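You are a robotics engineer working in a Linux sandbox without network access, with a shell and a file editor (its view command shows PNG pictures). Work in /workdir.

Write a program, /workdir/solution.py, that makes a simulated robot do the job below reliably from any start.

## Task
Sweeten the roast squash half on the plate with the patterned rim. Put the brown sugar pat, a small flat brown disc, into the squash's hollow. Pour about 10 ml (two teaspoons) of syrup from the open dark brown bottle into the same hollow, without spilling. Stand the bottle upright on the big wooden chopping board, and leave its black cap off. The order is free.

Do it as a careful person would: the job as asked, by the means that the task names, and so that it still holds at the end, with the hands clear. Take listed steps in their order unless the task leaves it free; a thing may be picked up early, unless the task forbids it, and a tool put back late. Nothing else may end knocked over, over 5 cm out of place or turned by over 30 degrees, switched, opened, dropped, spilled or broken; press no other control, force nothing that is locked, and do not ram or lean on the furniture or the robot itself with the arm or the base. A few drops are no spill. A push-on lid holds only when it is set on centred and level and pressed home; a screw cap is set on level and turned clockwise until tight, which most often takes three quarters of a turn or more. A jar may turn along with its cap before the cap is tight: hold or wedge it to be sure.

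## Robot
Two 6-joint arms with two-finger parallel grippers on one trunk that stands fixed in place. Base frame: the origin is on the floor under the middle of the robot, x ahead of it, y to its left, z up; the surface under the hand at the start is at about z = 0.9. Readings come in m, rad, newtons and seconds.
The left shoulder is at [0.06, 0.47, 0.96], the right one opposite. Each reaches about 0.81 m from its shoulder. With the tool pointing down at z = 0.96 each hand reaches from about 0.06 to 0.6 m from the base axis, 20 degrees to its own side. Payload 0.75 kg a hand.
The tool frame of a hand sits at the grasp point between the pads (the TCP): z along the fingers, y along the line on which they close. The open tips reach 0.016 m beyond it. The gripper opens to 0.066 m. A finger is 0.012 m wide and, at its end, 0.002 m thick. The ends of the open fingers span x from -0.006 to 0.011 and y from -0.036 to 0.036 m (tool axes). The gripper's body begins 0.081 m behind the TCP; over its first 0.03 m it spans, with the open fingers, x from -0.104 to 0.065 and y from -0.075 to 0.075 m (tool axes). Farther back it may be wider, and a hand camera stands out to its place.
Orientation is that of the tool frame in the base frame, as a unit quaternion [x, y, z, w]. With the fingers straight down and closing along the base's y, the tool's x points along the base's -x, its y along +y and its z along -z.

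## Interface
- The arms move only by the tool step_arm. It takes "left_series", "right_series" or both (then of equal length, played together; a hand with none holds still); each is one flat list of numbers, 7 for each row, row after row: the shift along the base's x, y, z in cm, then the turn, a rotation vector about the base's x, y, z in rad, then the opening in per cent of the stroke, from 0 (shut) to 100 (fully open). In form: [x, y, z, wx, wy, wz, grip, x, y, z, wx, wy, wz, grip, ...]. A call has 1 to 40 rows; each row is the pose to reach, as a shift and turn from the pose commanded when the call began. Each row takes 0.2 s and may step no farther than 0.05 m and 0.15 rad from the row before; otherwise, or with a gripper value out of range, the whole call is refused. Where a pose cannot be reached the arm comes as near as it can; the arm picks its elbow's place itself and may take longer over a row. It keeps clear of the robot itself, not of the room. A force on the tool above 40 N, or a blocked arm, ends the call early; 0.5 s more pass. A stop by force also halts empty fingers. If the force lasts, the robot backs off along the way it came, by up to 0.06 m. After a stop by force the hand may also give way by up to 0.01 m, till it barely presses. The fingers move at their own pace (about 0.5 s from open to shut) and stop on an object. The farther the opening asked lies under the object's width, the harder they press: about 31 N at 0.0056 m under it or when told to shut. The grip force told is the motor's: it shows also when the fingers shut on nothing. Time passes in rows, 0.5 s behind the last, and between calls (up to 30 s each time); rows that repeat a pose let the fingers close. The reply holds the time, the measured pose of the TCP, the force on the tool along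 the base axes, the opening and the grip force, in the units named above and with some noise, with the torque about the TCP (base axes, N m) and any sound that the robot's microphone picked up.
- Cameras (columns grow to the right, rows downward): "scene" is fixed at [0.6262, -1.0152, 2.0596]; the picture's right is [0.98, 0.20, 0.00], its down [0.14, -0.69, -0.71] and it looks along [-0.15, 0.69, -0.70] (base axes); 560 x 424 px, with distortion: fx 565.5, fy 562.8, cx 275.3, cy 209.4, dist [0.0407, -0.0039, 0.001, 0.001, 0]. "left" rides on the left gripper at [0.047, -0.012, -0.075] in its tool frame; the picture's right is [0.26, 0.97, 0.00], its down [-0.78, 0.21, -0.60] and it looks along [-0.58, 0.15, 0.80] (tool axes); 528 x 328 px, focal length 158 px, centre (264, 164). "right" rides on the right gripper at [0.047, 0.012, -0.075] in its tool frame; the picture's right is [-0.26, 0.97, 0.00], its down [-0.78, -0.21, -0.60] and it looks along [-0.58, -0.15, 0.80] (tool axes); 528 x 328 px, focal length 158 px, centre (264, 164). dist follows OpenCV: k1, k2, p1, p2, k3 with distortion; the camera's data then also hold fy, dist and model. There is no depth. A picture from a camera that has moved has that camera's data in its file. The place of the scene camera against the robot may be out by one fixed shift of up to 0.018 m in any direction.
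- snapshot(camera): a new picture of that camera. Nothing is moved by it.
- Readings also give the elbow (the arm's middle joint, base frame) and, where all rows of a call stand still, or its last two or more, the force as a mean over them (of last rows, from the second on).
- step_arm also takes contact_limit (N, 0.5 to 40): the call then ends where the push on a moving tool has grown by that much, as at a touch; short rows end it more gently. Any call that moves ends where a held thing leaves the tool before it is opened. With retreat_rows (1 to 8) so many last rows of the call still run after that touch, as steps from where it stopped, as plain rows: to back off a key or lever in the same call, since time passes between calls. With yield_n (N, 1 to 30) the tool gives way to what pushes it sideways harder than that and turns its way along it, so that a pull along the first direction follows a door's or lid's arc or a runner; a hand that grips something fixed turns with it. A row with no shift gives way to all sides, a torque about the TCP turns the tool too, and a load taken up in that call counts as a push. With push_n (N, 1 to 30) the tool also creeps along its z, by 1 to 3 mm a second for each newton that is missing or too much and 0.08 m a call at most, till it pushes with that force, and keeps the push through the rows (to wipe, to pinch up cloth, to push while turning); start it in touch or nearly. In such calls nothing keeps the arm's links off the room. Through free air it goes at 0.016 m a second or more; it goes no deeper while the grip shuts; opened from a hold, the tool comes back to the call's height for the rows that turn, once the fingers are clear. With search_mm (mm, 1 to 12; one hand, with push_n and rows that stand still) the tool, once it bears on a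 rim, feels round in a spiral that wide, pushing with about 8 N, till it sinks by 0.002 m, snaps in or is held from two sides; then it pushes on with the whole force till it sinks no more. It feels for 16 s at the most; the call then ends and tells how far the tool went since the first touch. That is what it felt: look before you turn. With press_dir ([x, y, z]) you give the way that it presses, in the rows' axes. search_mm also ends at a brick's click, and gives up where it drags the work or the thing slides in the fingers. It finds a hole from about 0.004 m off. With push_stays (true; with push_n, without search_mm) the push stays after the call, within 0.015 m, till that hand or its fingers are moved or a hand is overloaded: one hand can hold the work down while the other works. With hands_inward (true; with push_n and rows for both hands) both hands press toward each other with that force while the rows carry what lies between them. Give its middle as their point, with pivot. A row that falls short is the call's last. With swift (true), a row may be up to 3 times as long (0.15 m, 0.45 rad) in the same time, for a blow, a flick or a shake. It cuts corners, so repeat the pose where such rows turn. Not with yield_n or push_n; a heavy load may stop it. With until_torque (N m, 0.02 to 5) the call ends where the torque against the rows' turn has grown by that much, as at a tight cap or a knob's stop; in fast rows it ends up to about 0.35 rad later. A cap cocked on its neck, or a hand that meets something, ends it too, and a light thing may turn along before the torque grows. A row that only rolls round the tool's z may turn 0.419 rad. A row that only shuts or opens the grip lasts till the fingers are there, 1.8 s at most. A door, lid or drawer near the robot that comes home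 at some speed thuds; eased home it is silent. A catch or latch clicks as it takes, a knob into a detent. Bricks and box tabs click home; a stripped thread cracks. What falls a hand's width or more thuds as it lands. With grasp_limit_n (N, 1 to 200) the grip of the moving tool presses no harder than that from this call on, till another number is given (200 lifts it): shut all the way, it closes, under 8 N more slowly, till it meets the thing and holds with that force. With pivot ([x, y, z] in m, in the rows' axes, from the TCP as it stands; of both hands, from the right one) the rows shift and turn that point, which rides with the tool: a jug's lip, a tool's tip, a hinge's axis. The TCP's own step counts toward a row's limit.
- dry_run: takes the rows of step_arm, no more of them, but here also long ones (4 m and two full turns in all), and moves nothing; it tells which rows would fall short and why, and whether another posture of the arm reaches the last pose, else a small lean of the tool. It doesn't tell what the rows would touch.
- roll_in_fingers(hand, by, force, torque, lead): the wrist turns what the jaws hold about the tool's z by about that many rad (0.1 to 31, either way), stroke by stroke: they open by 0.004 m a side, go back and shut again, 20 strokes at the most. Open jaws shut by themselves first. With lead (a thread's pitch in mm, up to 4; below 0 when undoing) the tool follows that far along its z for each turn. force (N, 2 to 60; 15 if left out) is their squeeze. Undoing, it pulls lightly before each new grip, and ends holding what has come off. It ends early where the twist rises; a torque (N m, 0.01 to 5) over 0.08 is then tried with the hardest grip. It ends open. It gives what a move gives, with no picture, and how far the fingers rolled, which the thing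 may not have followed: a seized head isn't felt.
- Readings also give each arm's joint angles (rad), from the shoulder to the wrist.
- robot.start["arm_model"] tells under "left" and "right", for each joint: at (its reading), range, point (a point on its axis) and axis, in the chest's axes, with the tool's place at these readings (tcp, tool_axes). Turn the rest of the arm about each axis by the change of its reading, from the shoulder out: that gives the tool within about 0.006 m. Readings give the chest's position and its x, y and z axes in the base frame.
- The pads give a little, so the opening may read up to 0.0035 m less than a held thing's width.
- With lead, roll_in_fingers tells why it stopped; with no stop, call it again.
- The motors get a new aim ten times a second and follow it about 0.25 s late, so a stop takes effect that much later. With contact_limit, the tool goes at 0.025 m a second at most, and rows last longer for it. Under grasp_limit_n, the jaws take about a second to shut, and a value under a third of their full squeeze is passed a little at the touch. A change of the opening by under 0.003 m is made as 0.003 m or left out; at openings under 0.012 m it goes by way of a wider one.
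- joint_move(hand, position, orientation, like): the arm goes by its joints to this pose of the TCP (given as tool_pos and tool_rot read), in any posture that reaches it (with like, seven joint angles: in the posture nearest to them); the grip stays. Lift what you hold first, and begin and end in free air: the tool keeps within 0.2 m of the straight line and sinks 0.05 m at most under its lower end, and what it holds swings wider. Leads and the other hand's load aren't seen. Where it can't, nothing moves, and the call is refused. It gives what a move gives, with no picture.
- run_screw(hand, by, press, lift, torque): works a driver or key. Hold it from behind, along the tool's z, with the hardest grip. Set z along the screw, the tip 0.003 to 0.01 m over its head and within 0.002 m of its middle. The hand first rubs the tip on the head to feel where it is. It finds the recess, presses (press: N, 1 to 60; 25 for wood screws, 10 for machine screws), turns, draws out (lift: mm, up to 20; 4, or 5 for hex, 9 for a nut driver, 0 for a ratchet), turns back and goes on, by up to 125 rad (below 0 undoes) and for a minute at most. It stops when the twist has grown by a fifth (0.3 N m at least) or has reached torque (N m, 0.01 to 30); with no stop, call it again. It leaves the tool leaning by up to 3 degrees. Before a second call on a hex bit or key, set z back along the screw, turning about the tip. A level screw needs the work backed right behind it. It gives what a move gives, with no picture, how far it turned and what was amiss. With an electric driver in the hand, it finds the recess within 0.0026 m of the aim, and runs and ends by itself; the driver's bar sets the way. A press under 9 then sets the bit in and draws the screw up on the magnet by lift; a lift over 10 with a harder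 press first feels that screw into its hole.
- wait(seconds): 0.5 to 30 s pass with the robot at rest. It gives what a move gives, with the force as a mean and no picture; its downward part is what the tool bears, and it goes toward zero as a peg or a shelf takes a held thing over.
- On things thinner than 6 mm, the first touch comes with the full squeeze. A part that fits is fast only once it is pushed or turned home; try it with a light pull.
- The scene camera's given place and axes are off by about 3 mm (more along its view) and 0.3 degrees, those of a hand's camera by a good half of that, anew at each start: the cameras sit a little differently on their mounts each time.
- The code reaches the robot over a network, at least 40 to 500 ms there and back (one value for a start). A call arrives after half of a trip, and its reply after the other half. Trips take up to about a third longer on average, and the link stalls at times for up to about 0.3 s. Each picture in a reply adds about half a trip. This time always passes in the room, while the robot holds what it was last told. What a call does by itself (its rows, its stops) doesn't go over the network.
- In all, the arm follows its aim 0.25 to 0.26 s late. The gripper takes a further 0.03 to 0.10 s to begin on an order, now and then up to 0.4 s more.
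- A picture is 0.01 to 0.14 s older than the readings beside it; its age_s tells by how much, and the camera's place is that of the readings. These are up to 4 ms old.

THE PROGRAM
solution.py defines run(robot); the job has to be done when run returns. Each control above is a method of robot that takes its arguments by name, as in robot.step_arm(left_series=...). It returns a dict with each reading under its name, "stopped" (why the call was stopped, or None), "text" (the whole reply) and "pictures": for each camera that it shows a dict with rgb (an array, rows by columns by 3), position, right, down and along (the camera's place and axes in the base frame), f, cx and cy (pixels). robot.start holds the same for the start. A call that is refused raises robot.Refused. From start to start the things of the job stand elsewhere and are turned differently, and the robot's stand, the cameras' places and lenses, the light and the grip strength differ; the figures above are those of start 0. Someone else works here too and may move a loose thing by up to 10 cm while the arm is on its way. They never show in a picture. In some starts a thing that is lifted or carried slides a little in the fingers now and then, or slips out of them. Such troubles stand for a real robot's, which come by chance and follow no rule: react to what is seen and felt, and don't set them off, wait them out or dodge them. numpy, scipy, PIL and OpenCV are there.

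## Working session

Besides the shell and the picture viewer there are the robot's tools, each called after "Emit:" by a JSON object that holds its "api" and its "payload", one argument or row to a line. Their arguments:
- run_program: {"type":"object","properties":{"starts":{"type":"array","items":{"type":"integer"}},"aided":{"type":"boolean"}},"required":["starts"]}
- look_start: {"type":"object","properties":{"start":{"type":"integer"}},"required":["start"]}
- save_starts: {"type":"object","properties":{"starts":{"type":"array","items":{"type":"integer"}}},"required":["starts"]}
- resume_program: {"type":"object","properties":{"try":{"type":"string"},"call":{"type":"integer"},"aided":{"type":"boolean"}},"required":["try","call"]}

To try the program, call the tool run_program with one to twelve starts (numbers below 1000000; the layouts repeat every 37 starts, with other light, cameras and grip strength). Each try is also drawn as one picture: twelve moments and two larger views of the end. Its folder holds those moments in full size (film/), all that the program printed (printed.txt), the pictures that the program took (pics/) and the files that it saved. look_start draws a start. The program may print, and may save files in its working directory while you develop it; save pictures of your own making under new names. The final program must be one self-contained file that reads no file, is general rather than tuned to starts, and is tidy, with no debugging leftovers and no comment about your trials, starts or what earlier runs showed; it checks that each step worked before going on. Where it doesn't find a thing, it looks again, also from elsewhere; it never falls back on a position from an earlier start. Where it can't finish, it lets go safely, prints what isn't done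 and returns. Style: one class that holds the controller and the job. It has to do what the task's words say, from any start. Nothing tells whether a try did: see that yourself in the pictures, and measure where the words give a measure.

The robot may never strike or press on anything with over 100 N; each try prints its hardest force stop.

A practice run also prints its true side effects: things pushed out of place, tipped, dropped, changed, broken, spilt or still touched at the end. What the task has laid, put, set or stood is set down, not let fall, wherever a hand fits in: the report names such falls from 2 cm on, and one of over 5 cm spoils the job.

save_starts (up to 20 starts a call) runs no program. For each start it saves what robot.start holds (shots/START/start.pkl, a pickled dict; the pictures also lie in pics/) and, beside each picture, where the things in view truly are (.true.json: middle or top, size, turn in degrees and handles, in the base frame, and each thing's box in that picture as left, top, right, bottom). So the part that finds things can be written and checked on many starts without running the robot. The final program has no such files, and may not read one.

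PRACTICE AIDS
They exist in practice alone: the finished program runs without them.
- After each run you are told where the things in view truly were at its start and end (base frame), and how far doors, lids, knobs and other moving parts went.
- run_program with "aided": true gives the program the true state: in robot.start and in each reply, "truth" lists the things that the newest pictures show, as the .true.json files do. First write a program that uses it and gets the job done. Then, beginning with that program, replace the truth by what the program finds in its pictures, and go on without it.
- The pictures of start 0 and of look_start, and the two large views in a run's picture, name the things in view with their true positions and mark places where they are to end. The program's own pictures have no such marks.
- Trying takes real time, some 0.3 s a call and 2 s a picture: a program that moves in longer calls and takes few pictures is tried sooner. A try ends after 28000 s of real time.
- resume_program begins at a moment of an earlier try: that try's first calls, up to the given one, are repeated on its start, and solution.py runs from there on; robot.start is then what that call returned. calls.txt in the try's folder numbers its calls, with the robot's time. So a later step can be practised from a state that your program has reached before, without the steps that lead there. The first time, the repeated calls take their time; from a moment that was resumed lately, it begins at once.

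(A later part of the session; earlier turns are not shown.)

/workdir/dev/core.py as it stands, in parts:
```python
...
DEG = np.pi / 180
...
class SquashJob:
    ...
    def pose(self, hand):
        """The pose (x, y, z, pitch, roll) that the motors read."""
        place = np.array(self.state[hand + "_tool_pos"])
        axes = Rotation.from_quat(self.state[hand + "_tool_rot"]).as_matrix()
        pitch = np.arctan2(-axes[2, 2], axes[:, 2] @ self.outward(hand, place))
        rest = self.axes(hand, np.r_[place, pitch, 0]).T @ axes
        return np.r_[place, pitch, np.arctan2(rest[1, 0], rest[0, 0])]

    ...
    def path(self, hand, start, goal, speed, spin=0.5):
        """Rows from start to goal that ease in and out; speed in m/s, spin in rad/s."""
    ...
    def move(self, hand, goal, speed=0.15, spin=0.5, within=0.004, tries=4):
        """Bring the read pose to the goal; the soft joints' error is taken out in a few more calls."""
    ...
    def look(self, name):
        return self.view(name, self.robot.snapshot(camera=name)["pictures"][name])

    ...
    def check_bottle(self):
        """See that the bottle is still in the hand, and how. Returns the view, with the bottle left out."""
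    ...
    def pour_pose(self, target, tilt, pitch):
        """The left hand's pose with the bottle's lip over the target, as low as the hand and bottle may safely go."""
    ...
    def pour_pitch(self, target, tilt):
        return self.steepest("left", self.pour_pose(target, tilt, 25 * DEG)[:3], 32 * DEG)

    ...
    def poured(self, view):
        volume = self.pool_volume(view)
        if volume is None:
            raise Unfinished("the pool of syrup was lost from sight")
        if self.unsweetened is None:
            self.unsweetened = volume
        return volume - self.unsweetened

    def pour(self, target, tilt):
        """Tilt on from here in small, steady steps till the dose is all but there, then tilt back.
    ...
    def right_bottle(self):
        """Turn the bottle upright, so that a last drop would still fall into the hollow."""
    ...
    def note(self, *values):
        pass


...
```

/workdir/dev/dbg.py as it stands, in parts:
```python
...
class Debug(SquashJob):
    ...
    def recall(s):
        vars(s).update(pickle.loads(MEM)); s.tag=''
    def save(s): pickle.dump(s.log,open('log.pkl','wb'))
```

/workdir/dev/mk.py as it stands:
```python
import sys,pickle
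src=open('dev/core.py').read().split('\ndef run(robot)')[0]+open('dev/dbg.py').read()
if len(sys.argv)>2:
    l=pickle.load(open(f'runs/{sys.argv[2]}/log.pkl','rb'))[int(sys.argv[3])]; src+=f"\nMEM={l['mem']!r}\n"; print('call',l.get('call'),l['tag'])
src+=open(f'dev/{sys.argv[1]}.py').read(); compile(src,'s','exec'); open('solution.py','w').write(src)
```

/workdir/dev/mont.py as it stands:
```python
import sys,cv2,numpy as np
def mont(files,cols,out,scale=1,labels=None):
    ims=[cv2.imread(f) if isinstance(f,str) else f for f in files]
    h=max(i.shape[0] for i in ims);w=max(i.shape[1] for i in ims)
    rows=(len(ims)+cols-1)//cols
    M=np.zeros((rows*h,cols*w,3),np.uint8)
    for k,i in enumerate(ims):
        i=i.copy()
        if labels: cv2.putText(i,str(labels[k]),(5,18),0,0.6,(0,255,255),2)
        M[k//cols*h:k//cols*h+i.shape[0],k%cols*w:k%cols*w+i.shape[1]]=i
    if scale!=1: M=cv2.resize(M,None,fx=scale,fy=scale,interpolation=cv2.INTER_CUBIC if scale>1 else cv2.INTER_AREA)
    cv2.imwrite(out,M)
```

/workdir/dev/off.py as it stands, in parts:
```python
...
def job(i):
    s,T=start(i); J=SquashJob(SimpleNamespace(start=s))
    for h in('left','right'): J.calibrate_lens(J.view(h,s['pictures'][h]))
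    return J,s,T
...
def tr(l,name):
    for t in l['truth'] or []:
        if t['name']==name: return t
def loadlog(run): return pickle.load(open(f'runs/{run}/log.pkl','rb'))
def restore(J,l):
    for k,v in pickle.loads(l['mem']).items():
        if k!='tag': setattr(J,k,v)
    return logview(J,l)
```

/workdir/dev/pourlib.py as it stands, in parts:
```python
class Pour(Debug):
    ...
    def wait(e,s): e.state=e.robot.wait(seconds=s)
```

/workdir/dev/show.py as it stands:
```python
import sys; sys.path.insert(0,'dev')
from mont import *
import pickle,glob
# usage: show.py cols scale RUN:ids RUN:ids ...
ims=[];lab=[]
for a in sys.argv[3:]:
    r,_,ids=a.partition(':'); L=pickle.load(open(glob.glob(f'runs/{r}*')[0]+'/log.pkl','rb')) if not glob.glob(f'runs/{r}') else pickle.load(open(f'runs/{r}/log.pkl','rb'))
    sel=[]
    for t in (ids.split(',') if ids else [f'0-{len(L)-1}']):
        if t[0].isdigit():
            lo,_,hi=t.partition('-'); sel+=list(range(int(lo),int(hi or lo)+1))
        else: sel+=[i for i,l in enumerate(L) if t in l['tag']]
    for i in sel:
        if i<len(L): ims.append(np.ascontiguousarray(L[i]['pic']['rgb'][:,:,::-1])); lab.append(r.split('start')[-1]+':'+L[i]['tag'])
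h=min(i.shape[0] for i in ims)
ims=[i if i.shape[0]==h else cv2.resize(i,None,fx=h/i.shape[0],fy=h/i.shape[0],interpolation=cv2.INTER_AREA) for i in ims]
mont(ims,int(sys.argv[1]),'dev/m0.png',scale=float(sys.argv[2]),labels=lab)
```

View /workdir/dev/m0.png

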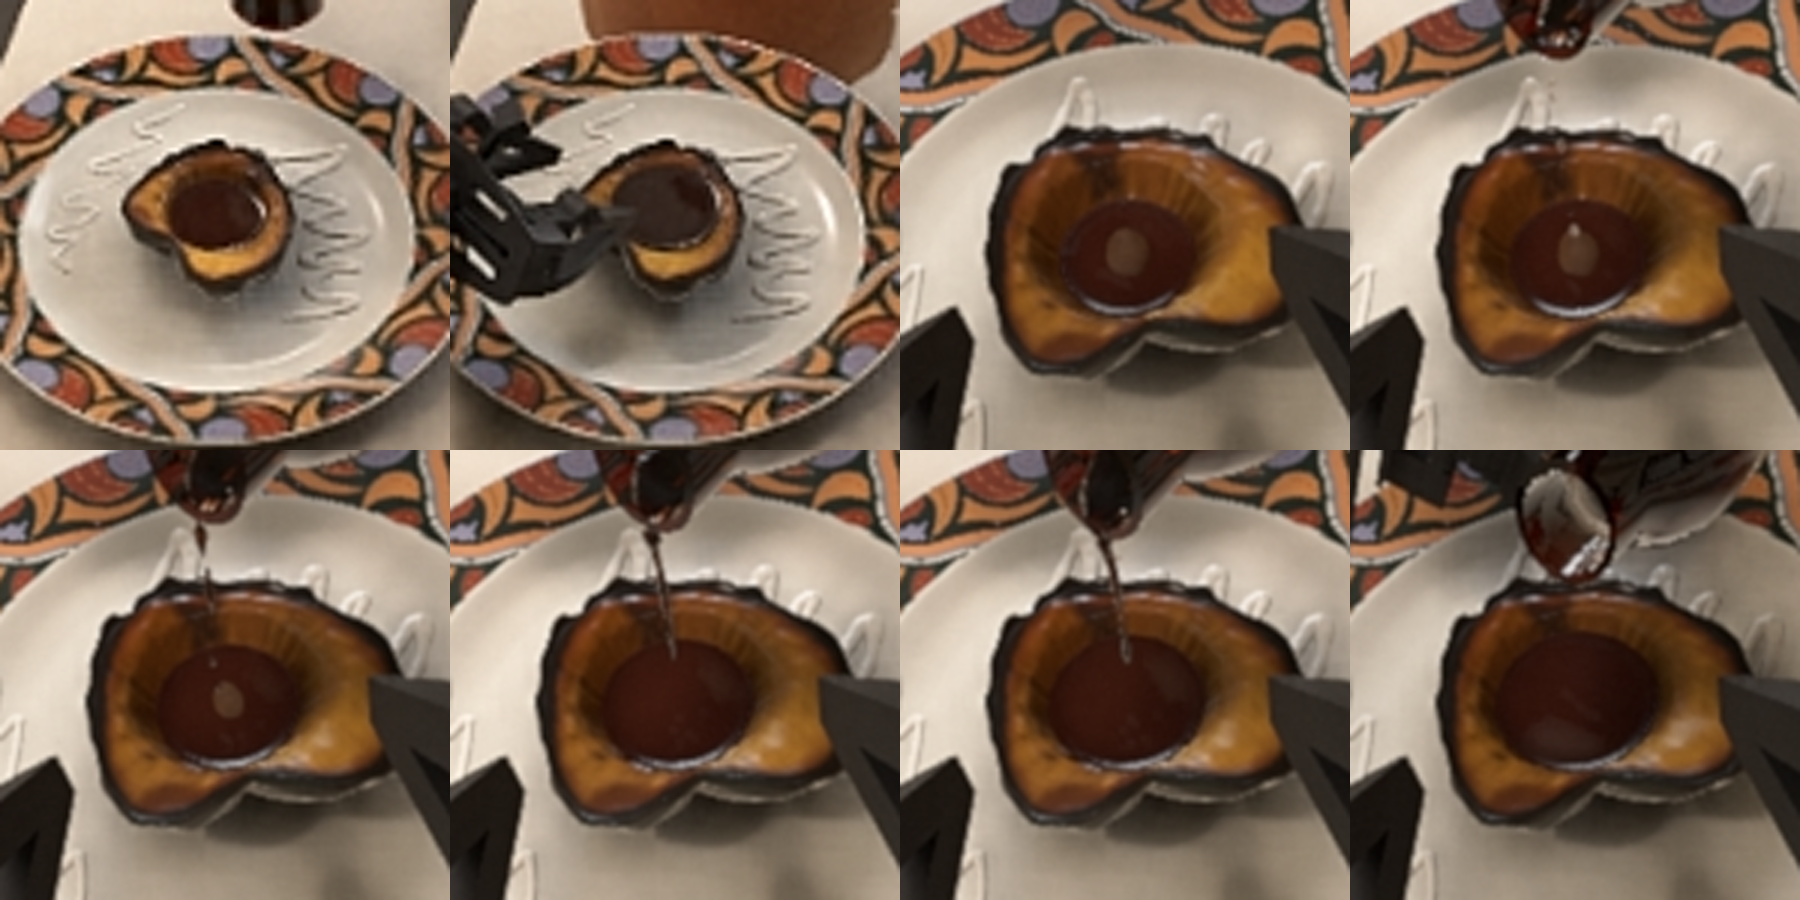

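```bash
cd /workdir; cat > dev/x2.py <<'E'
def run(robot):
    e=Debug(robot); e.recall()
    try:
        e.note('before',e.poured(e.look('right')),e.pose('left'))
        if POUR:
            globals()['DOSE']=POUR
            e.pour(e.hollow+[-0.0025,-0.0087,-0.0009],66*DEG)
            e.note('after',e.poured(e.look('right')),e.pose('left'))
        e.right_bottle()
        e.note('righted',e.poured(e.look('right')),e.pose('left'))
        target=e.hollow+[-0.03,0.27,0.03]
        pitch=e.pour_pitch(target,88*DEG)
        e.move('left',e.pour_pose(target,40*DEG,pitch),0.1,tries=1)
        for t in (90,105,120):
            e.move('left',e.pour_pose(target,t*DEG,pitch),0.05,0.3,tries=0); e.robot.wait(seconds=3)
        e.robot.wait(seconds=15); e.note('end',e.poured(e.look('right')),e.pose('left')); e.look('scene')
    finally: e.save()
POUR=0
E
python3 dev/mk.py x2 015_start0 51
```

```text
call 125 51add_syrup
```

Emit:
{"api": "resume_program", "payload": {
  "try": "015_start0",
  "call": 125
}}

```text
start 0: the program ran to its end; ended at 170 s after 15 calls; force stops 0; side effects: syrup bottle tipped; spilled 63 ml or g; syrup bottle is still touched; something was spilt; picture: runs/022_start0/film.png
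truly, at the start (base frame, m): brown sugar pat middle [0.281, -0.401, 0.905], turned -172.0 degrees; squash top [0.41, -0.1, 0.919], turned -90.0 degrees; maple syrup bottle middle [0.435, 0.129, 0.975], turned -25.0 degrees; roast squash half middle [0.406, -0.107, 0.927], turned -90.0 degrees; butcher block board middle [0.774, 0.433, 0.919], turned -90.0 degrees; patterned plate middle [0.41, -0.1, 0.913], turned -90.0 degrees; syrup bottle cap middle [0.45, 0.25, 0.909], turned -90.0 degrees; steel vanilla cup middle [0.615, 0.182, 0.953], turned -90.0 degrees; mug middle [0.66, -0.16, 0.947], turned 110.0 degrees
truly, at the end (base frame, m): squash top [0.41, -0.1, 0.919], turned -90.0 degrees; maple syrup bottle middle [0.437, 0.149, 1.065], turned -73.0 degrees; roast squash half middle [0.406, -0.107, 0.927], turned -90.0 degrees; butcher block board middle [0.774, 0.433, 0.919], turned -90.0 degrees; patterned plate middle [0.41, -0.1, 0.913], turned -90.0 degrees; syrup bottle cap middle [0.45, 0.25, 0.909], turned -90.0 degrees; steel vanilla cup middle [0.615, 0.182, 0.953], turned -90.0 degrees; cinnamon stick middle [0.603, 0.337, 0.942], turned -148.0 degrees; mug middle [0.66, -0.16, 0.947], turned 110.0 degrees; tasting spoon middle [0.73, 0.178, 0.945], turned 3.0 degrees; tongs middle [0.686, -0.27, 0.915], turned 0.0 degrees; steel peppercorn cup middle [0.805, 0.06, 0.923], turned -90.0 degrees; whole nutmeg middle [0.843, 0.175, 0.949], turned -82.0 degrees; nutmeg dish middle [0.855, 0.175, 0.949], turned -90.0 degrees; spice grater middle [0.576, 0.525, 0.947], turned -93.0 degrees; dial middle [0.825, -0.045, 0.948], turned to 0.0 degrees (shut 0.0, open 355.0)
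truly, parts that move: dial turns from 0 (shut) to 355 (open) degrees: 0 at the start, 0 to 0 on the way, 0 at the end; kitchen scale tare button slides from 0 (shut) to 2 (open) mm: -0 at the start, -0 to -0 on the way, -0 at the end
```

```bash
cd /workdir; cat runs/022_start0/notes.txt; sed -i 's/^POUR=0/POUR=9/' dev/x2.py; python3 dev/mk.py x2 015_start0 23
```

```text
[0.0 c1 p0] before 27.5442 [ 0.5047 -0.0893  0.9634  0.6088  1.656 ]
[125.5 c4 p1] righted 27.8847 [ 0.4231 -0.0054  1.0504  0.4886  0.0199]
[169.5 c14 p2] end 27.8064 [0.4502 0.1298 1.0651 0.5554 3.0008]
call 68 23pour
```

Emit:
{"api": "resume_program", "payload": {
  "try": "015_start0",
  "call": 68
}}

```text
start 0: the program ran to its end; ended at 170 s after 74 calls; force stops 0; side effects: syrup bottle tipped; spilled 86 ml or g; syrup bottle is still touched; something was spilt; picture: runs/023_start0/film.png
truly, at the start (base frame, m): brown sugar pat middle [0.281, -0.401, 0.905], turned -172.0 degrees; squash top [0.41, -0.1, 0.919], turned -90.0 degrees; maple syrup bottle middle [0.435, 0.129, 0.975], turned -25.0 degrees; roast squash half middle [0.406, -0.107, 0.927], turned -90.0 degrees; butcher block board middle [0.774, 0.433, 0.919], turned -90.0 degrees; patterned plate middle [0.41, -0.1, 0.913], turned -90.0 degrees; syrup bottle cap middle [0.45, 0.25, 0.909], turned -90.0 degrees; steel vanilla cup middle [0.615, 0.182, 0.953], turned -90.0 degrees; mug middle [0.66, -0.16, 0.947], turned 110.0 degrees
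truly, at the end (base frame, m): brown sugar pat middle [0.411, -0.099, 0.923], turned -144.0 degrees; squash top [0.41, -0.1, 0.919], turned -90.0 degrees; maple syrup bottle middle [0.436, 0.151, 1.066], turned -79.0 degrees; roast squash half middle [0.406, -0.107, 0.927], turned -90.0 degrees; butcher block board middle [0.774, 0.433, 0.919], turned -90.0 degrees; patterned plate middle [0.41, -0.1, 0.913], turned -90.0 degrees; syrup bottle cap middle [0.45, 0.25, 0.909], turned -90.0 degrees; steel vanilla cup middle [0.615, 0.182, 0.953], turned -90.0 degrees; cinnamon stick middle [0.603, 0.337, 0.942], turned -148.0 degrees; mug middle [0.66, -0.16, 0.947], turned 110.0 degrees; tasting spoon middle [0.73, 0.178, 0.945], turned 3.0 degrees; tongs middle [0.686, -0.27, 0.915], turned 0.0 degrees; steel peppercorn cup middle [0.805, 0.06, 0.923], turned -90.0 degrees; whole nutmeg middle [0.843, 0.175, 0.949], turned -82.0 degrees; nutmeg dish middle [0.855, 0.175, 0.949], turned -90.0 degrees; spice grater middle [0.576, 0.525, 0.947], turned -93.0 degrees
truly, parts that move: dial turns from 0 (shut) to 355 (open) degrees: 0 at the start, 0 to 0 on the way, 0 at the end; kitchen scale tare button slides from 0 (shut) to 2 (open) mm: -0 at the start, -0 to -0 on the way, -0 at the end; kettle switch turns from 0 (shut) to 14 (open) degrees: 0 at the start, 0 to 0 on the way, 0 at the end
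```

```bash
cd /workdir; tail -14 runs/023_start0/notes.txt
```

```text
[106.0 c37 p18] pour 85.1733 -0.1927
[107.0 c39 p19] pour 85.6733 -0.0971
[107.9 c41 p20] pour 86.1733 -0.0706
[108.9 c43 p21] pour 86.6733 -0.1589
[109.9 c45 p22] pour 87.1733 0.2443
[110.9 c47 p23] pour 87.6733 1.0737
[111.8 c49 p24] pour 88.1733 2.1362
[112.8 c51 p25] pour 88.6733 3.2817
[113.7 c53 p26] pour 89.1733 4.9552
[114.7 c55 p27] pour 89.6733 6.3431
[115.7 c57 p28] pour 90.1733 7.9993
[119.3 c60 p29] after 10.0999 [ 0.5023 -0.0905  0.9624  0.612   1.6539]
[126.0 c63 p30] righted 10.3726 [ 0.4212 -0.0055  1.0502  0.4829  0.0202]
[169.9 c73 p31] end 10.3237 [0.4502 0.1306 1.0641 0.5524 3.0031]
```

```bash
cd /workdir; cat > dev/x3.py <<'E'
def run(robot):
    e=Debug(robot); e.recall()
    try:
        for i in range(3):
            e.note('now',e.poured(e.look('right')),e.pose('left'),e.state['left_gripper_width'],e.state['left_force'])
            e.state=e.robot.wait(seconds=0.5)
        e.check_bottle(); e.look('scene')
    finally: e.save()
E
python3 dev/mk.py x3 015_start0 48; python3 - <<'E'
import sys; sys.path.insert(0,'dev')
from mont import *
import glob
mont([cv2.imread(f) for f in sorted(glob.glob('runs/021_start0/film/*'))[2:8]],3,'dev/m1.png')
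print(cv2.imread(glob.glob('runs/021_start0/film/*')[0]).shape)
from off import *
J,s,T=job(0)
for l in loadlog('015_start0')[40:52]:
    restore(J,l); t=tr(l,'maple syrup bottle'); print(l['call'],J.pose('left').round(4),t and (t['centre'],t['tilt']))
E
```

```text
call 118 48pour
(400, 640, 3)
102 [ 0.5073 -0.0931  0.9956  0.5637  1.8134] ([0.489, -0.081, 1.005], 85)
104 [ 0.5068 -0.0937  0.9962  0.5654  1.8204] ([0.488, -0.082, 1.005], 85)
106 [ 0.5068 -0.0947  0.9974  0.5588  1.8303] ([0.488, -0.082, 1.006], 86)
108 [ 0.5069 -0.0947  0.9957  0.561   1.8439] ([0.489, -0.083, 1.005], 86)
110 [ 0.5071 -0.0951  0.996   0.5615  1.858 ] ([0.489, -0.083, 1.005], 87)
112 [ 0.5069 -0.096   0.9951  0.5616  1.8668] ([0.488, -0.083, 1.004], 87)
114 [ 0.5071 -0.0976  0.9963  0.5612  1.8812] ([0.488, -0.085, 1.005], 88)
116 [ 0.5073 -0.098   0.9958  0.561   1.8939] ([0.489, -0.085, 1.004], 89)
118 [ 0.5069 -0.0985  0.9956  0.5616  1.9058] ([0.488, -0.086, 1.004], 89)
120 [ 0.5071 -0.099   0.9951  0.5622  1.9181] ([0.488, -0.086, 1.003], 90)
122 [ 0.5068 -0.0999  0.9948  0.5608  1.9347] ([0.488, -0.087, 1.003], 90)
125 [ 0.5046 -0.0893  0.9615  0.6121  1.6585] ([0.487, -0.079, 0.974], 77)
```

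Emit:
{"api": "resume_program", "payload": {
  "try": "015_start0",
  "call": 118,
  "aided": true
}}

```text
start 0: the program ran to its end; ended at 117 s after 8 calls; force stops 0; side effects: syrup bottle tipped; syrup bottle is still touched; picture: runs/024_start0/film.png
truly, at the start (base frame, m): brown sugar pat middle [0.281, -0.401, 0.905], turned -172.0 degrees; squash top [0.41, -0.1, 0.919], turned -90.0 degrees; maple syrup bottle middle [0.435, 0.129, 0.975], turned -25.0 degrees; roast squash half middle [0.406, -0.107, 0.927], turned -90.0 degrees; butcher block board middle [0.774, 0.433, 0.919], turned -90.0 degrees; patterned plate middle [0.41, -0.1, 0.913], turned -90.0 degrees; syrup bottle cap middle [0.45, 0.25, 0.909], turned -90.0 degrees; steel vanilla cup middle [0.615, 0.182, 0.953], turned -90.0 degrees; mug middle [0.66, -0.16, 0.947], turned 110.0 degrees
truly, at the end (base frame, m): squash top [0.41, -0.1, 0.919], turned -90.0 degrees; maple syrup bottle middle [0.488, -0.086, 1.003], turned -84.0 degrees; roast squash half middle [0.406, -0.107, 0.927], turned -90.0 degrees; butcher block board middle [0.774, 0.433, 0.919], turned -90.0 degrees; patterned plate middle [0.41, -0.1, 0.913], turned -90.0 degrees; mug middle [0.66, -0.16, 0.947], turned 110.0 degrees; tongs middle [0.686, -0.27, 0.915], turned 0.0 degrees; steel vanilla cup middle [0.615, 0.182, 0.953], turned -90.0 degrees; dial middle [0.825, -0.045, 0.948], turned to 0.0 degrees (shut 0.0, open 355.0); kitchen timer middle [0.825, -0.045, 0.917], turned -90.0 degrees; steel peppercorn cup middle [0.805, 0.06, 0.923], turned -90.0 degrees; syrup bottle cap middle [0.45, 0.25, 0.909], turned -90.0 degrees; tasting spoon middle [0.73, 0.178, 0.945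], turned 3.0 degrees; kitchen scale tare button middle [0.909, -0.03, 0.919], slid to -0.0 (shut 0.0, open 0.002); whole nutmeg middle [0.843, 0.175, 0.949], turned -82.0 degrees; nutmeg dish middle [0.855, 0.175, 0.949], turned -90.0 degrees
truly, parts that move: dial turns from 0 (shut) to 355 (open) degrees: 0 at the start, 0 to 0 on the way, 0 at the end; kitchen scale tare button slides from 0 (shut) to 2 (open) mm: -0 at the start, -0 to -0 on the way, -0 at the end; kettle switch turns from 0 (shut) to 14 (open) degrees: 0 at the start, 0 to 0 on the way, 0 at the end
```

```bash
cd /workdir; cat runs/024_start0/notes.txt; python3 - <<'E'
import sys; sys.path.insert(0,'dev')
from off import *
for l in loadlog('024_start0'):
    t=tr(l,'maple syrup bottle'); print(t and (t['centre'],t['tilt']))
E
```

```text
[0.0 c1 p0] now 5.1684 [ 0.507  -0.0984  0.9957  0.5616  1.906 ] 0.051 [-12.2, 16.6, -3.5]
[113.8 c3 p1] now 6.8169 [ 0.5069 -0.0986  0.9957  0.5616  1.9058] 0.051 [-10.9, 15.3, -3.0]
[115.1 c5 p2] now 7.4132 [ 0.5069 -0.0988  0.9956  0.5607  1.9054] 0.051 [-10.1, 14.1, -2.2]
[116.3 c7 p3] held 0.6528 47 [ 0.0486 -0.0002  0.0148] [-0.8963 -0.0093 -0.4433]
([0.488, -0.086, 1.004], 89)
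([0.488, -0.086, 1.004], 89)
([0.488, -0.086, 1.004], 89)
([0.488, -0.086, 1.004], 89)
([0.488, -0.086, 1.003], 89)
```

```bash
cd /workdir; python3 dev/mk.py x3 015_start0 51
```

```text
call 125 51add_syrup
```

Emit:
{"api": "resume_program", "payload": {
  "try": "015_start0",
  "call": 123,
  "aided": true
}}

```text
start 0: the program ran to its end; ended at 121 s after 8 calls; force stops 0; side effects: syrup bottle tipped; syrup bottle is still touched; picture: runs/025_start0/film.png
truly, at the start (base frame, m): brown sugar pat middle [0.281, -0.401, 0.905], turned -172.0 degrees; squash top [0.41, -0.1, 0.919], turned -90.0 degrees; maple syrup bottle middle [0.435, 0.129, 0.975], turned -25.0 degrees; roast squash half middle [0.406, -0.107, 0.927], turned -90.0 degrees; butcher block board middle [0.774, 0.433, 0.919], turned -90.0 degrees; patterned plate middle [0.41, -0.1, 0.913], turned -90.0 degrees; syrup bottle cap middle [0.45, 0.25, 0.909], turned -90.0 degrees; steel vanilla cup middle [0.615, 0.182, 0.953], turned -90.0 degrees; mug middle [0.66, -0.16, 0.947], turned 110.0 degrees
truly, at the end (base frame, m): squash top [0.41, -0.1, 0.919], turned -90.0 degrees; maple syrup bottle middle [0.487, -0.079, 0.975], turned -79.0 degrees; roast squash half middle [0.406, -0.107, 0.927], turned -90.0 degrees; butcher block board middle [0.774, 0.433, 0.919], turned -90.0 degrees; patterned plate middle [0.41, -0.1, 0.913], turned -90.0 degrees; mug middle [0.66, -0.16, 0.947], turned 110.0 degrees; tongs middle [0.686, -0.27, 0.915], turned 0.0 degrees; steel vanilla cup middle [0.615, 0.182, 0.953], turned -90.0 degrees; dial middle [0.825, -0.045, 0.948], turned to 0.0 degrees (shut 0.0, open 355.0); kitchen timer middle [0.825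, -0.045, 0.917], turned -90.0 degrees; steel peppercorn cup middle [0.805, 0.06, 0.923], turned -90.0 degrees; syrup bottle cap middle [0.45, 0.25, 0.909], turned -90.0 degrees; tasting spoon middle [0.73, 0.178, 0.945], turned 3.0 degrees; kitchen scale tare button middle [0.909, -0.03, 0.919], slid to -0.0 (shut 0.0, open 0.002); whole nutmeg middle [0.843, 0.175, 0.949], turned -82.0 degrees; cinnamon stick middle [0.603, 0.337, 0.942], turned -148.0 degrees
truly, parts that move: dial turns from 0 (shut) to 355 (open) degrees: 0 at the start, 0 to 0 on the way, 0 at the end; kitchen scale tare button slides from 0 (shut) to 2 (open) mm: -0 at the start, -0 to -0 on the way, -0 at the end
```

```bash
cd /workdir; cat runs/025_start0/notes.txt; sed -n 116,124p runs/025_start0/calls.txt | tr '\n' ';'; ls runs/021_start0/pics runs/025_start0/pics; python3 - <<'E'
import sys; sys.path.insert(0,'dev')
from off import *
for l in loadlog('025_start0'):
    t=tr(l,'maple syrup bottle'); print(t and (t['centre'],t['tilt']))
E
```

```text
[0.0 c1 p0] now 10.6676 [ 0.5043 -0.0895  0.9608  0.6137  1.6616] 0.051 [21.2, -27.4, -4.8]
[117.1 c3 p1] now 10.6829 [ 0.5045 -0.0893  0.9613  0.6114  1.6593] 0.051 [17.8, -24.2, -4.5]
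[118.4 c5 p2] now 10.7021 [ 0.5046 -0.0892  0.9617  0.6114  1.6594] 0.051 [16.5, -22.8, -4.7]
[119.7 c7 p3] held 0.6575 48 [ 0.0477 -0.0003  0.0159] [-0.8852  0.0069 -0.4651]
116 111.5 s snapshot;117 112.4 s step_arm;118 112.5 s snapshot;119 113.4 s step_arm;120 113.5 s snapshot;121 114.5 s step_arm;122 114.5 s snapshot;123 115.8 s step_arm;124 115.9 s snapshot;runs/021_start0/pics:
146_right.json
146_right.png
161_scene.json
161_scene.png

runs/025_start0/pics:
146_right.json
146_right.png
148_right.json
148_right.png
151_right.json
151_right.png
153_left.json
153_left.png
154_scene.json
154_scene.png
([0.487, -0.079, 0.973], 77)
([0.487, -0.079, 0.974], 77)
([0.487, -0.079, 0.974], 77)
([0.487, -0.079, 0.975], 77)
([0.487, -0.079, 0.975], 77)
```

View /workdir/dev/m1.png

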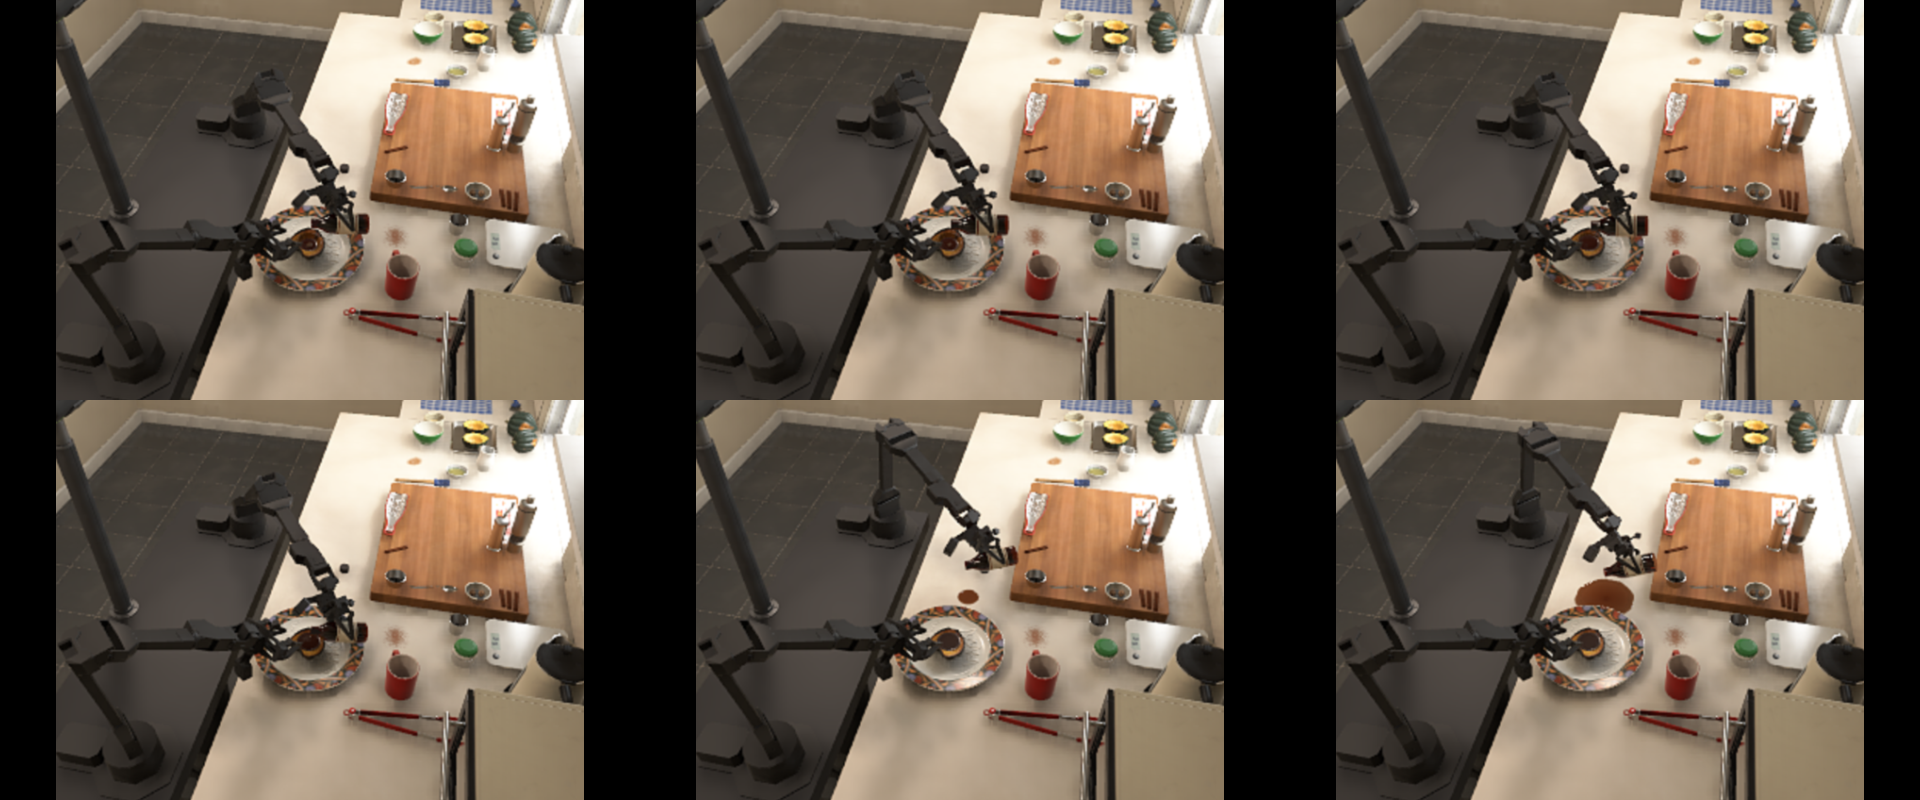

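Emit:
{"api": "resume_program", "payload": {
  "try": "021_start0",
  "call": 110
}}

```text
start 0: the program ran to its end; ended at 114 s after 8 calls; force stops 0; side effects: syrup bottle tipped; syrup bottle is still touched; picture: runs/026_start0/film.png
truly, at the start (base frame, m): brown sugar pat middle [0.281, -0.401, 0.905], turned -172.0 degrees; squash top [0.41, -0.1, 0.919], turned -90.0 degrees; maple syrup bottle middle [0.435, 0.129, 0.975], turned -25.0 degrees; roast squash half middle [0.406, -0.107, 0.927], turned -90.0 degrees; butcher block board middle [0.774, 0.433, 0.919], turned -90.0 degrees; patterned plate middle [0.41, -0.1, 0.913], turned -90.0 degrees; syrup bottle cap middle [0.45, 0.25, 0.909], turned -90.0 degrees; steel vanilla cup middle [0.615, 0.182, 0.953], turned -90.0 degrees; mug middle [0.66, -0.16, 0.947], turned 110.0 degrees
truly, at the end (base frame, m): brown sugar pat middle [0.411, -0.099, 0.923], turned -144.0 degrees; squash top [0.41, -0.1, 0.919], turned -90.0 degrees; maple syrup bottle middle [0.489, -0.084, 1.004], turned -83.0 degrees; roast squash half middle [0.406, -0.107, 0.927], turned -90.0 degrees; butcher block board middle [0.774, 0.433, 0.919], turned -90.0 degrees; patterned plate middle [0.41, -0.1, 0.913], turned -90.0 degrees; mug middle [0.66, -0.16, 0.947], turned 110.0 degrees; tongs middle [0.686, -0.27, 0.915], turned 0.0 degrees; steel vanilla cup middle [0.615, 0.182, 0.953], turned -90.0 degrees; dial middle [0.825, -0.045, 0.948], turned to 0.0 degrees (shut 0.0, open 355.0); kitchen timer middle [0.825, -0.045, 0.917], turned -90.0 degrees; steel peppercorn cup middle [0.805, 0.06, 0.923], turned -90.0 degrees; syrup bottle cap middle [0.45, 0.25, 0.909], turned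 -90.0 degrees; tasting spoon middle [0.73, 0.178, 0.945], turned 3.0 degrees; kitchen scale tare button middle [0.909, -0.03, 0.919], slid to -0.0 (shut 0.0, open 0.002); whole nutmeg middle [0.843, 0.175, 0.949], turned -82.0 degrees
truly, parts that move: dial turns from 0 (shut) to 355 (open) degrees: 0 at the start, 0 to 0 on the way, 0 at the end; kitchen scale tare button slides from 0 (shut) to 2 (open) mm: -0 at the start, -0 to -0 on the way, -0 at the end
```

```bash
cd /workdir; cat runs/026_start0/notes.txt; for r in 015 021 023 026; do sed -n 64,112p runs/${r}_start0/calls.txt | grep -v snap | awk '{printf "%s ",$2}'; echo; done
```

```text
[0.0 c1 p0] now 0.6643 [ 0.5071 -0.0953  0.9959  0.5615  1.8579] 0.051 [-17.4, 24.3, -6.1]
[109.9 c3 p1] now 1.7161 [ 0.5072 -0.0956  0.9954  0.5615  1.8578] 0.051 [-16.1, 22.6, -5.5]
[111.1 c5 p2] now 2.1164 [ 0.5072 -0.0958  0.9954  0.5615  1.8577] 0.051 [-15.0, 19.6, -4.0]
[112.4 c7 p3] held 0.589 43 [ 0.0479 -0.0009  0.0158] [-0.8869  0.0164 -0.4615]
84.2 87.2 88.0 89.0 90.0 90.9 91.9 92.8 93.8 94.8 95.8 96.8 97.8 98.8 99.7 100.7 101.6 102.6 103.5 104.5 105.5 106.5 107.4 108.4 109.4 
84.2 87.2 88.0 89.0 90.0 90.9 91.9 92.8 93.8 94.8 95.8 96.8 97.8 98.8 99.7 100.7 101.7 102.8 103.7 104.7 105.8 106.9 107.8 109.0 110.1 
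84.2 87.2 88.0 89.2 90.1 91.1 92.1 93.3 94.2 95.2 96.2 97.2 98.1 99.1 100.0 101.0 102.0 103.0 104.0 105.0 106.0 107.0 107.9 108.9 109.9 
84.2 87.2 88.0 89.0 90.0 90.9 91.9 92.8 93.8 94.8 95.8 96.8 97.8 98.8 99.7 100.7 101.6 102.6 103.5 104.5 105.5 106.5 107.4 108.4 109.9 
```

```bash
cd /workdir; python3 - <<'E'
import sys; sys.path.insert(0,'dev')
from mont import *
import glob
fs=sorted(glob.glob('runs/021_start0/film/*'))[1:7]+sorted(glob.glob('runs/023_start0/film/*'))[1:7]
mont([cv2.resize(cv2.imread(f)[185:275,275:385],None,fx=3,fy=3,interpolation=cv2.INTER_CUBIC) for f in fs],6,'dev/m0.png',labels=[f[5:8]+' '+f.split('/')[-1] for f in fs])
E
for r in 021 022; do sed -n 118,128p runs/${r}_start0/calls.txt | tr '\n' ';'; echo; done
```

```text
118 113.2 s snapshot;119 114.1 s step_arm;120 114.2 s snapshot;121 115.0 s step_arm;122 115.1 s snapshot;123 116.6 s step_arm;124 118.7 s wait;125 118.8 s snapshot;126 126.1 s step_arm;127 126.9 s step_arm;128 130.7 s step_arm;
118 112.5 s snapshot;119 113.4 s step_arm;120 113.5 s snapshot;121 114.5 s step_arm;122 114.5 s snapshot;123 115.8 s step_arm;124 117.9 s wait;125 118.8 s snapshot;126 119.0 s snapshot;127 122.3 s step_arm;128 125.5 s step_arm;
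```

View /workdir/dev/m0.png

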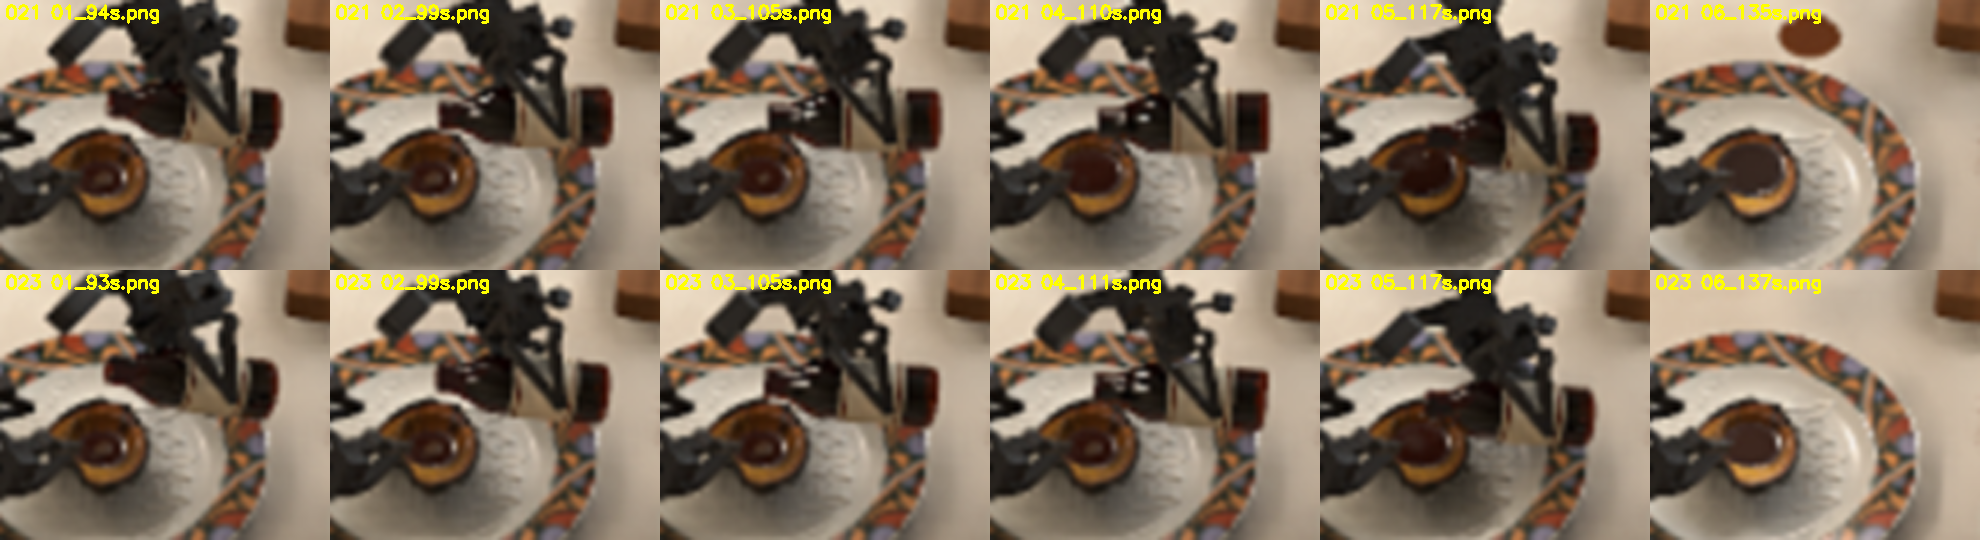

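```bash
cd /workdir; cat > dev/x3.py <<'E'
def run(robot):
    e=Debug(robot); e.recall()
    try:
        e.note('now',e.poured(e.look('right')),e.pose('left'),e.state['left_gripper_width'],e.state['left_force'],e.state['left_moment'],e.state['left_joint angles'])
        e.check_bottle(); e.look('scene')
    finally: e.save()
E
python3 dev/mk.py x3 015_start0 51
```

```text
call 125 51add_syrup
```

Emit:
{"api": "resume_program", "payload": {
  "try": "015_start0",
  "call": 125
}}

```text
start 0: the program ran to its end; ended at 120 s after 3 calls; force stops 0; side effects: syrup bottle tipped; syrup bottle is still touched; picture: runs/027_start0/film.png
truly, at the start (base frame, m): brown sugar pat middle [0.281, -0.401, 0.905], turned -172.0 degrees; squash top [0.41, -0.1, 0.919], turned -90.0 degrees; maple syrup bottle middle [0.435, 0.129, 0.975], turned -25.0 degrees; roast squash half middle [0.406, -0.107, 0.927], turned -90.0 degrees; butcher block board middle [0.774, 0.433, 0.919], turned -90.0 degrees; patterned plate middle [0.41, -0.1, 0.913], turned -90.0 degrees; syrup bottle cap middle [0.45, 0.25, 0.909], turned -90.0 degrees; steel vanilla cup middle [0.615, 0.182, 0.953], turned -90.0 degrees; mug middle [0.66, -0.16, 0.947], turned 110.0 degrees
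truly, at the end (base frame, m): squash top [0.41, -0.1, 0.919], turned -90.0 degrees; maple syrup bottle middle [0.487, -0.079, 0.975], turned -75.0 degrees; roast squash half middle [0.406, -0.107, 0.927], turned -90.0 degrees; butcher block board middle [0.774, 0.433, 0.919], turned -90.0 degrees; patterned plate middle [0.41, -0.1, 0.913], turned -90.0 degrees; mug middle [0.66, -0.16, 0.947], turned 110.0 degrees; tongs middle [0.686, -0.27, 0.915], turned 0.0 degrees; steel vanilla cup middle [0.615, 0.182, 0.953], turned -90.0 degrees; dial middle [0.825, -0.045, 0.948], turned to 0.0 degrees (shut 0.0, open 355.0); kitchen timer middle [0.825, -0.045, 0.917], turned -90.0 degrees; steel peppercorn cup middle [0.805, 0.06, 0.923], turned -90.0 degrees; syrup bottle cap middle [0.45, 0.25, 0.909], turned -90.0 degrees; tasting spoon middle [0.73, 0.178, 0.945], turned 3.0 degrees; kitchen scale tare button middle [0.909, -0.03, 0.919], slid to -0.0 (shut 0.0, open 0.002); whole nutmeg middle [0.843, 0.175, 0.949], turned -82.0 degrees; cinnamon stick middle [0.603, 0.337, 0.942], turned -148.0 degrees
truly, parts that move: dial turns from 0 (shut) to 355 (open) degrees: 0 at the start, 0 to 0 on the way, 0 at the end; kitchen scale tare button slides from 0 (shut) to 2 (open) mm: -0 at the start, -0 to -0 on the way, -0 at the end
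```

```bash
cd /workdir; cat runs/027_start0/notes.txt; python3 - <<'E'
import sys; sys.path.insert(0,'dev')
from off import *
for l in loadlog('015_start0')[23:52]: print(l['call'],l['last']['left_joint angles'],l['last']['left_moment'],(tr(l,'maple syrup bottle') or {}).get('tilt'))
E
python3 dev/show.py 3 1 025_start0:2,3,4 027_start0:0,1,2
```

```text
[0.0 c1 p0] now 27.5027 [ 0.5047 -0.0893  0.9634  0.6088  1.656 ] 0.0504 [18.9, -24.5, -4.6] [0.37, 0.08, -0.01] [0.904, 0.791, 0.0, 0.951, -0.042, 0.438, -1.616]
[0.0 c2 p1] held 0.5946 44 [0.0504 0.0008 0.0104] [-0.9219 -0.0169 -0.387 ]
68 [0.901, 0.686, 0.0, 1.042, -0.056, 0.401, -1.332] [-0.28, -0.14, -0.02] 66
70 [0.901, 0.695, 0.0, 1.04, -0.04, 0.408, -1.388] [0.04, -0.07, 0.01] 68
72 [0.901, 0.705, 0.0, 1.025, -0.038, 0.41, -1.426] [-0.34, -0.18, 0.0] 70
74 [0.901, 0.709, 0.0, 1.021, -0.054, 0.41, -1.456] [0.18, 0.28, 0.05] 72
76 [0.901, 0.719, 0.0, 1.0, -0.035, 0.417, -1.518] [-0.31, -0.14, 0.0] 74
78 [0.899, 0.726, 0.0, 0.991, -0.035, 0.421, -1.571] [0.33, 0.13, -0.01] 76
80 [0.899, 0.733, 0.0, 0.974, -0.038, 0.431, -1.602] [-0.04, 0.11, -0.01] 77
82 [0.901, 0.74, 0.0, 0.962, -0.035, 0.435, -1.632] [-0.24, -0.28, -0.02] 79
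84 [0.901, 0.745, 0.0, 0.951, -0.033, 0.442, -1.665] [-0.1, -0.02, -0.01] 80
86 [0.901, 0.75, 0.0, 0.942, -0.037, 0.445, -1.672] [-0.31, -0.1, 0.01] 81
88 [0.901, 0.75, 0.0, 0.941, -0.04, 0.445, -1.686] [-0.12, 0.07, 0.02] 81
90 [0.901, 0.757, 0.0, 0.93, -0.04, 0.45, -1.7] [-0.28, -0.04, 0.0] 82
92 [0.902, 0.757, 0.0, 0.929, -0.044, 0.45, -1.709] [-0.1, 0.07, 0.02] 82
94 [0.902, 0.763, 0.0, 0.92, -0.044, 0.452, -1.717] [-0.42, -0.12, 0.02] 83
96 [0.904, 0.764, 0.0, 0.92, -0.047, 0.452, -1.73] [-0.31, -0.14, 0.02] 84
98 [0.904, 0.764, 0.0, 0.916, -0.049, 0.454, -1.744] [-0.37, -0.2, -0.02] 84
100 [0.904, 0.771, 0.0, 0.904, -0.047, 0.461, -1.756] [-0.34, -0.11, 0.0] 85
102 [0.906, 0.771, 0.0, 0.902, -0.051, 0.461, -1.766] [-0.36, -0.17, 0.02] 85
104 [0.906, 0.773, 0.0, 0.897, -0.042, 0.468, -1.782] [-0.28, -0.21, 0.0] 85
106 [0.906, 0.773, 0.0, 0.895, -0.038, 0.461, -1.796] [0.19, 0.28, -0.02] 86
108 [0.906, 0.777, 0.0, 0.894, -0.038, 0.461, -1.808] [0.01, 0.13, 0.02] 86
110 [0.906, 0.778, 0.0, 0.89, -0.038, 0.464, -1.82] [-0.32, -0.19, -0.02] 87
112 [0.908, 0.782, 0.0, 0.887, -0.04, 0.464, -1.829] [-0.41, -0.16, 0.05] 87
114 [0.909, 0.787, 0.0, 0.873, -0.044, 0.471, -1.841] [-0.37, -0.18, -0.03] 88
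116 [0.909, 0.791, 0.0, 0.869, -0.044, 0.471, -1.852] [-0.31, -0.14, -0.01] 89
118 [0.911, 0.792, 0.0, 0.867, -0.045, 0.475, -1.862] [-0.02, 0.15, 0.01] 89
120 [0.911, 0.794, 0.0, 0.864, -0.045, 0.475, -1.874] [-0.27, -0.08, 0.01] 90
122 [0.911, 0.798, 0.0, 0.86, -0.047, 0.475, -1.892] [-0.3, -0.09, 0.01] 90
125 [0.902, 0.792, 0.0, 0.951, -0.03, 0.44, -1.628] [0.32, 0.05, -0.03] 77
```

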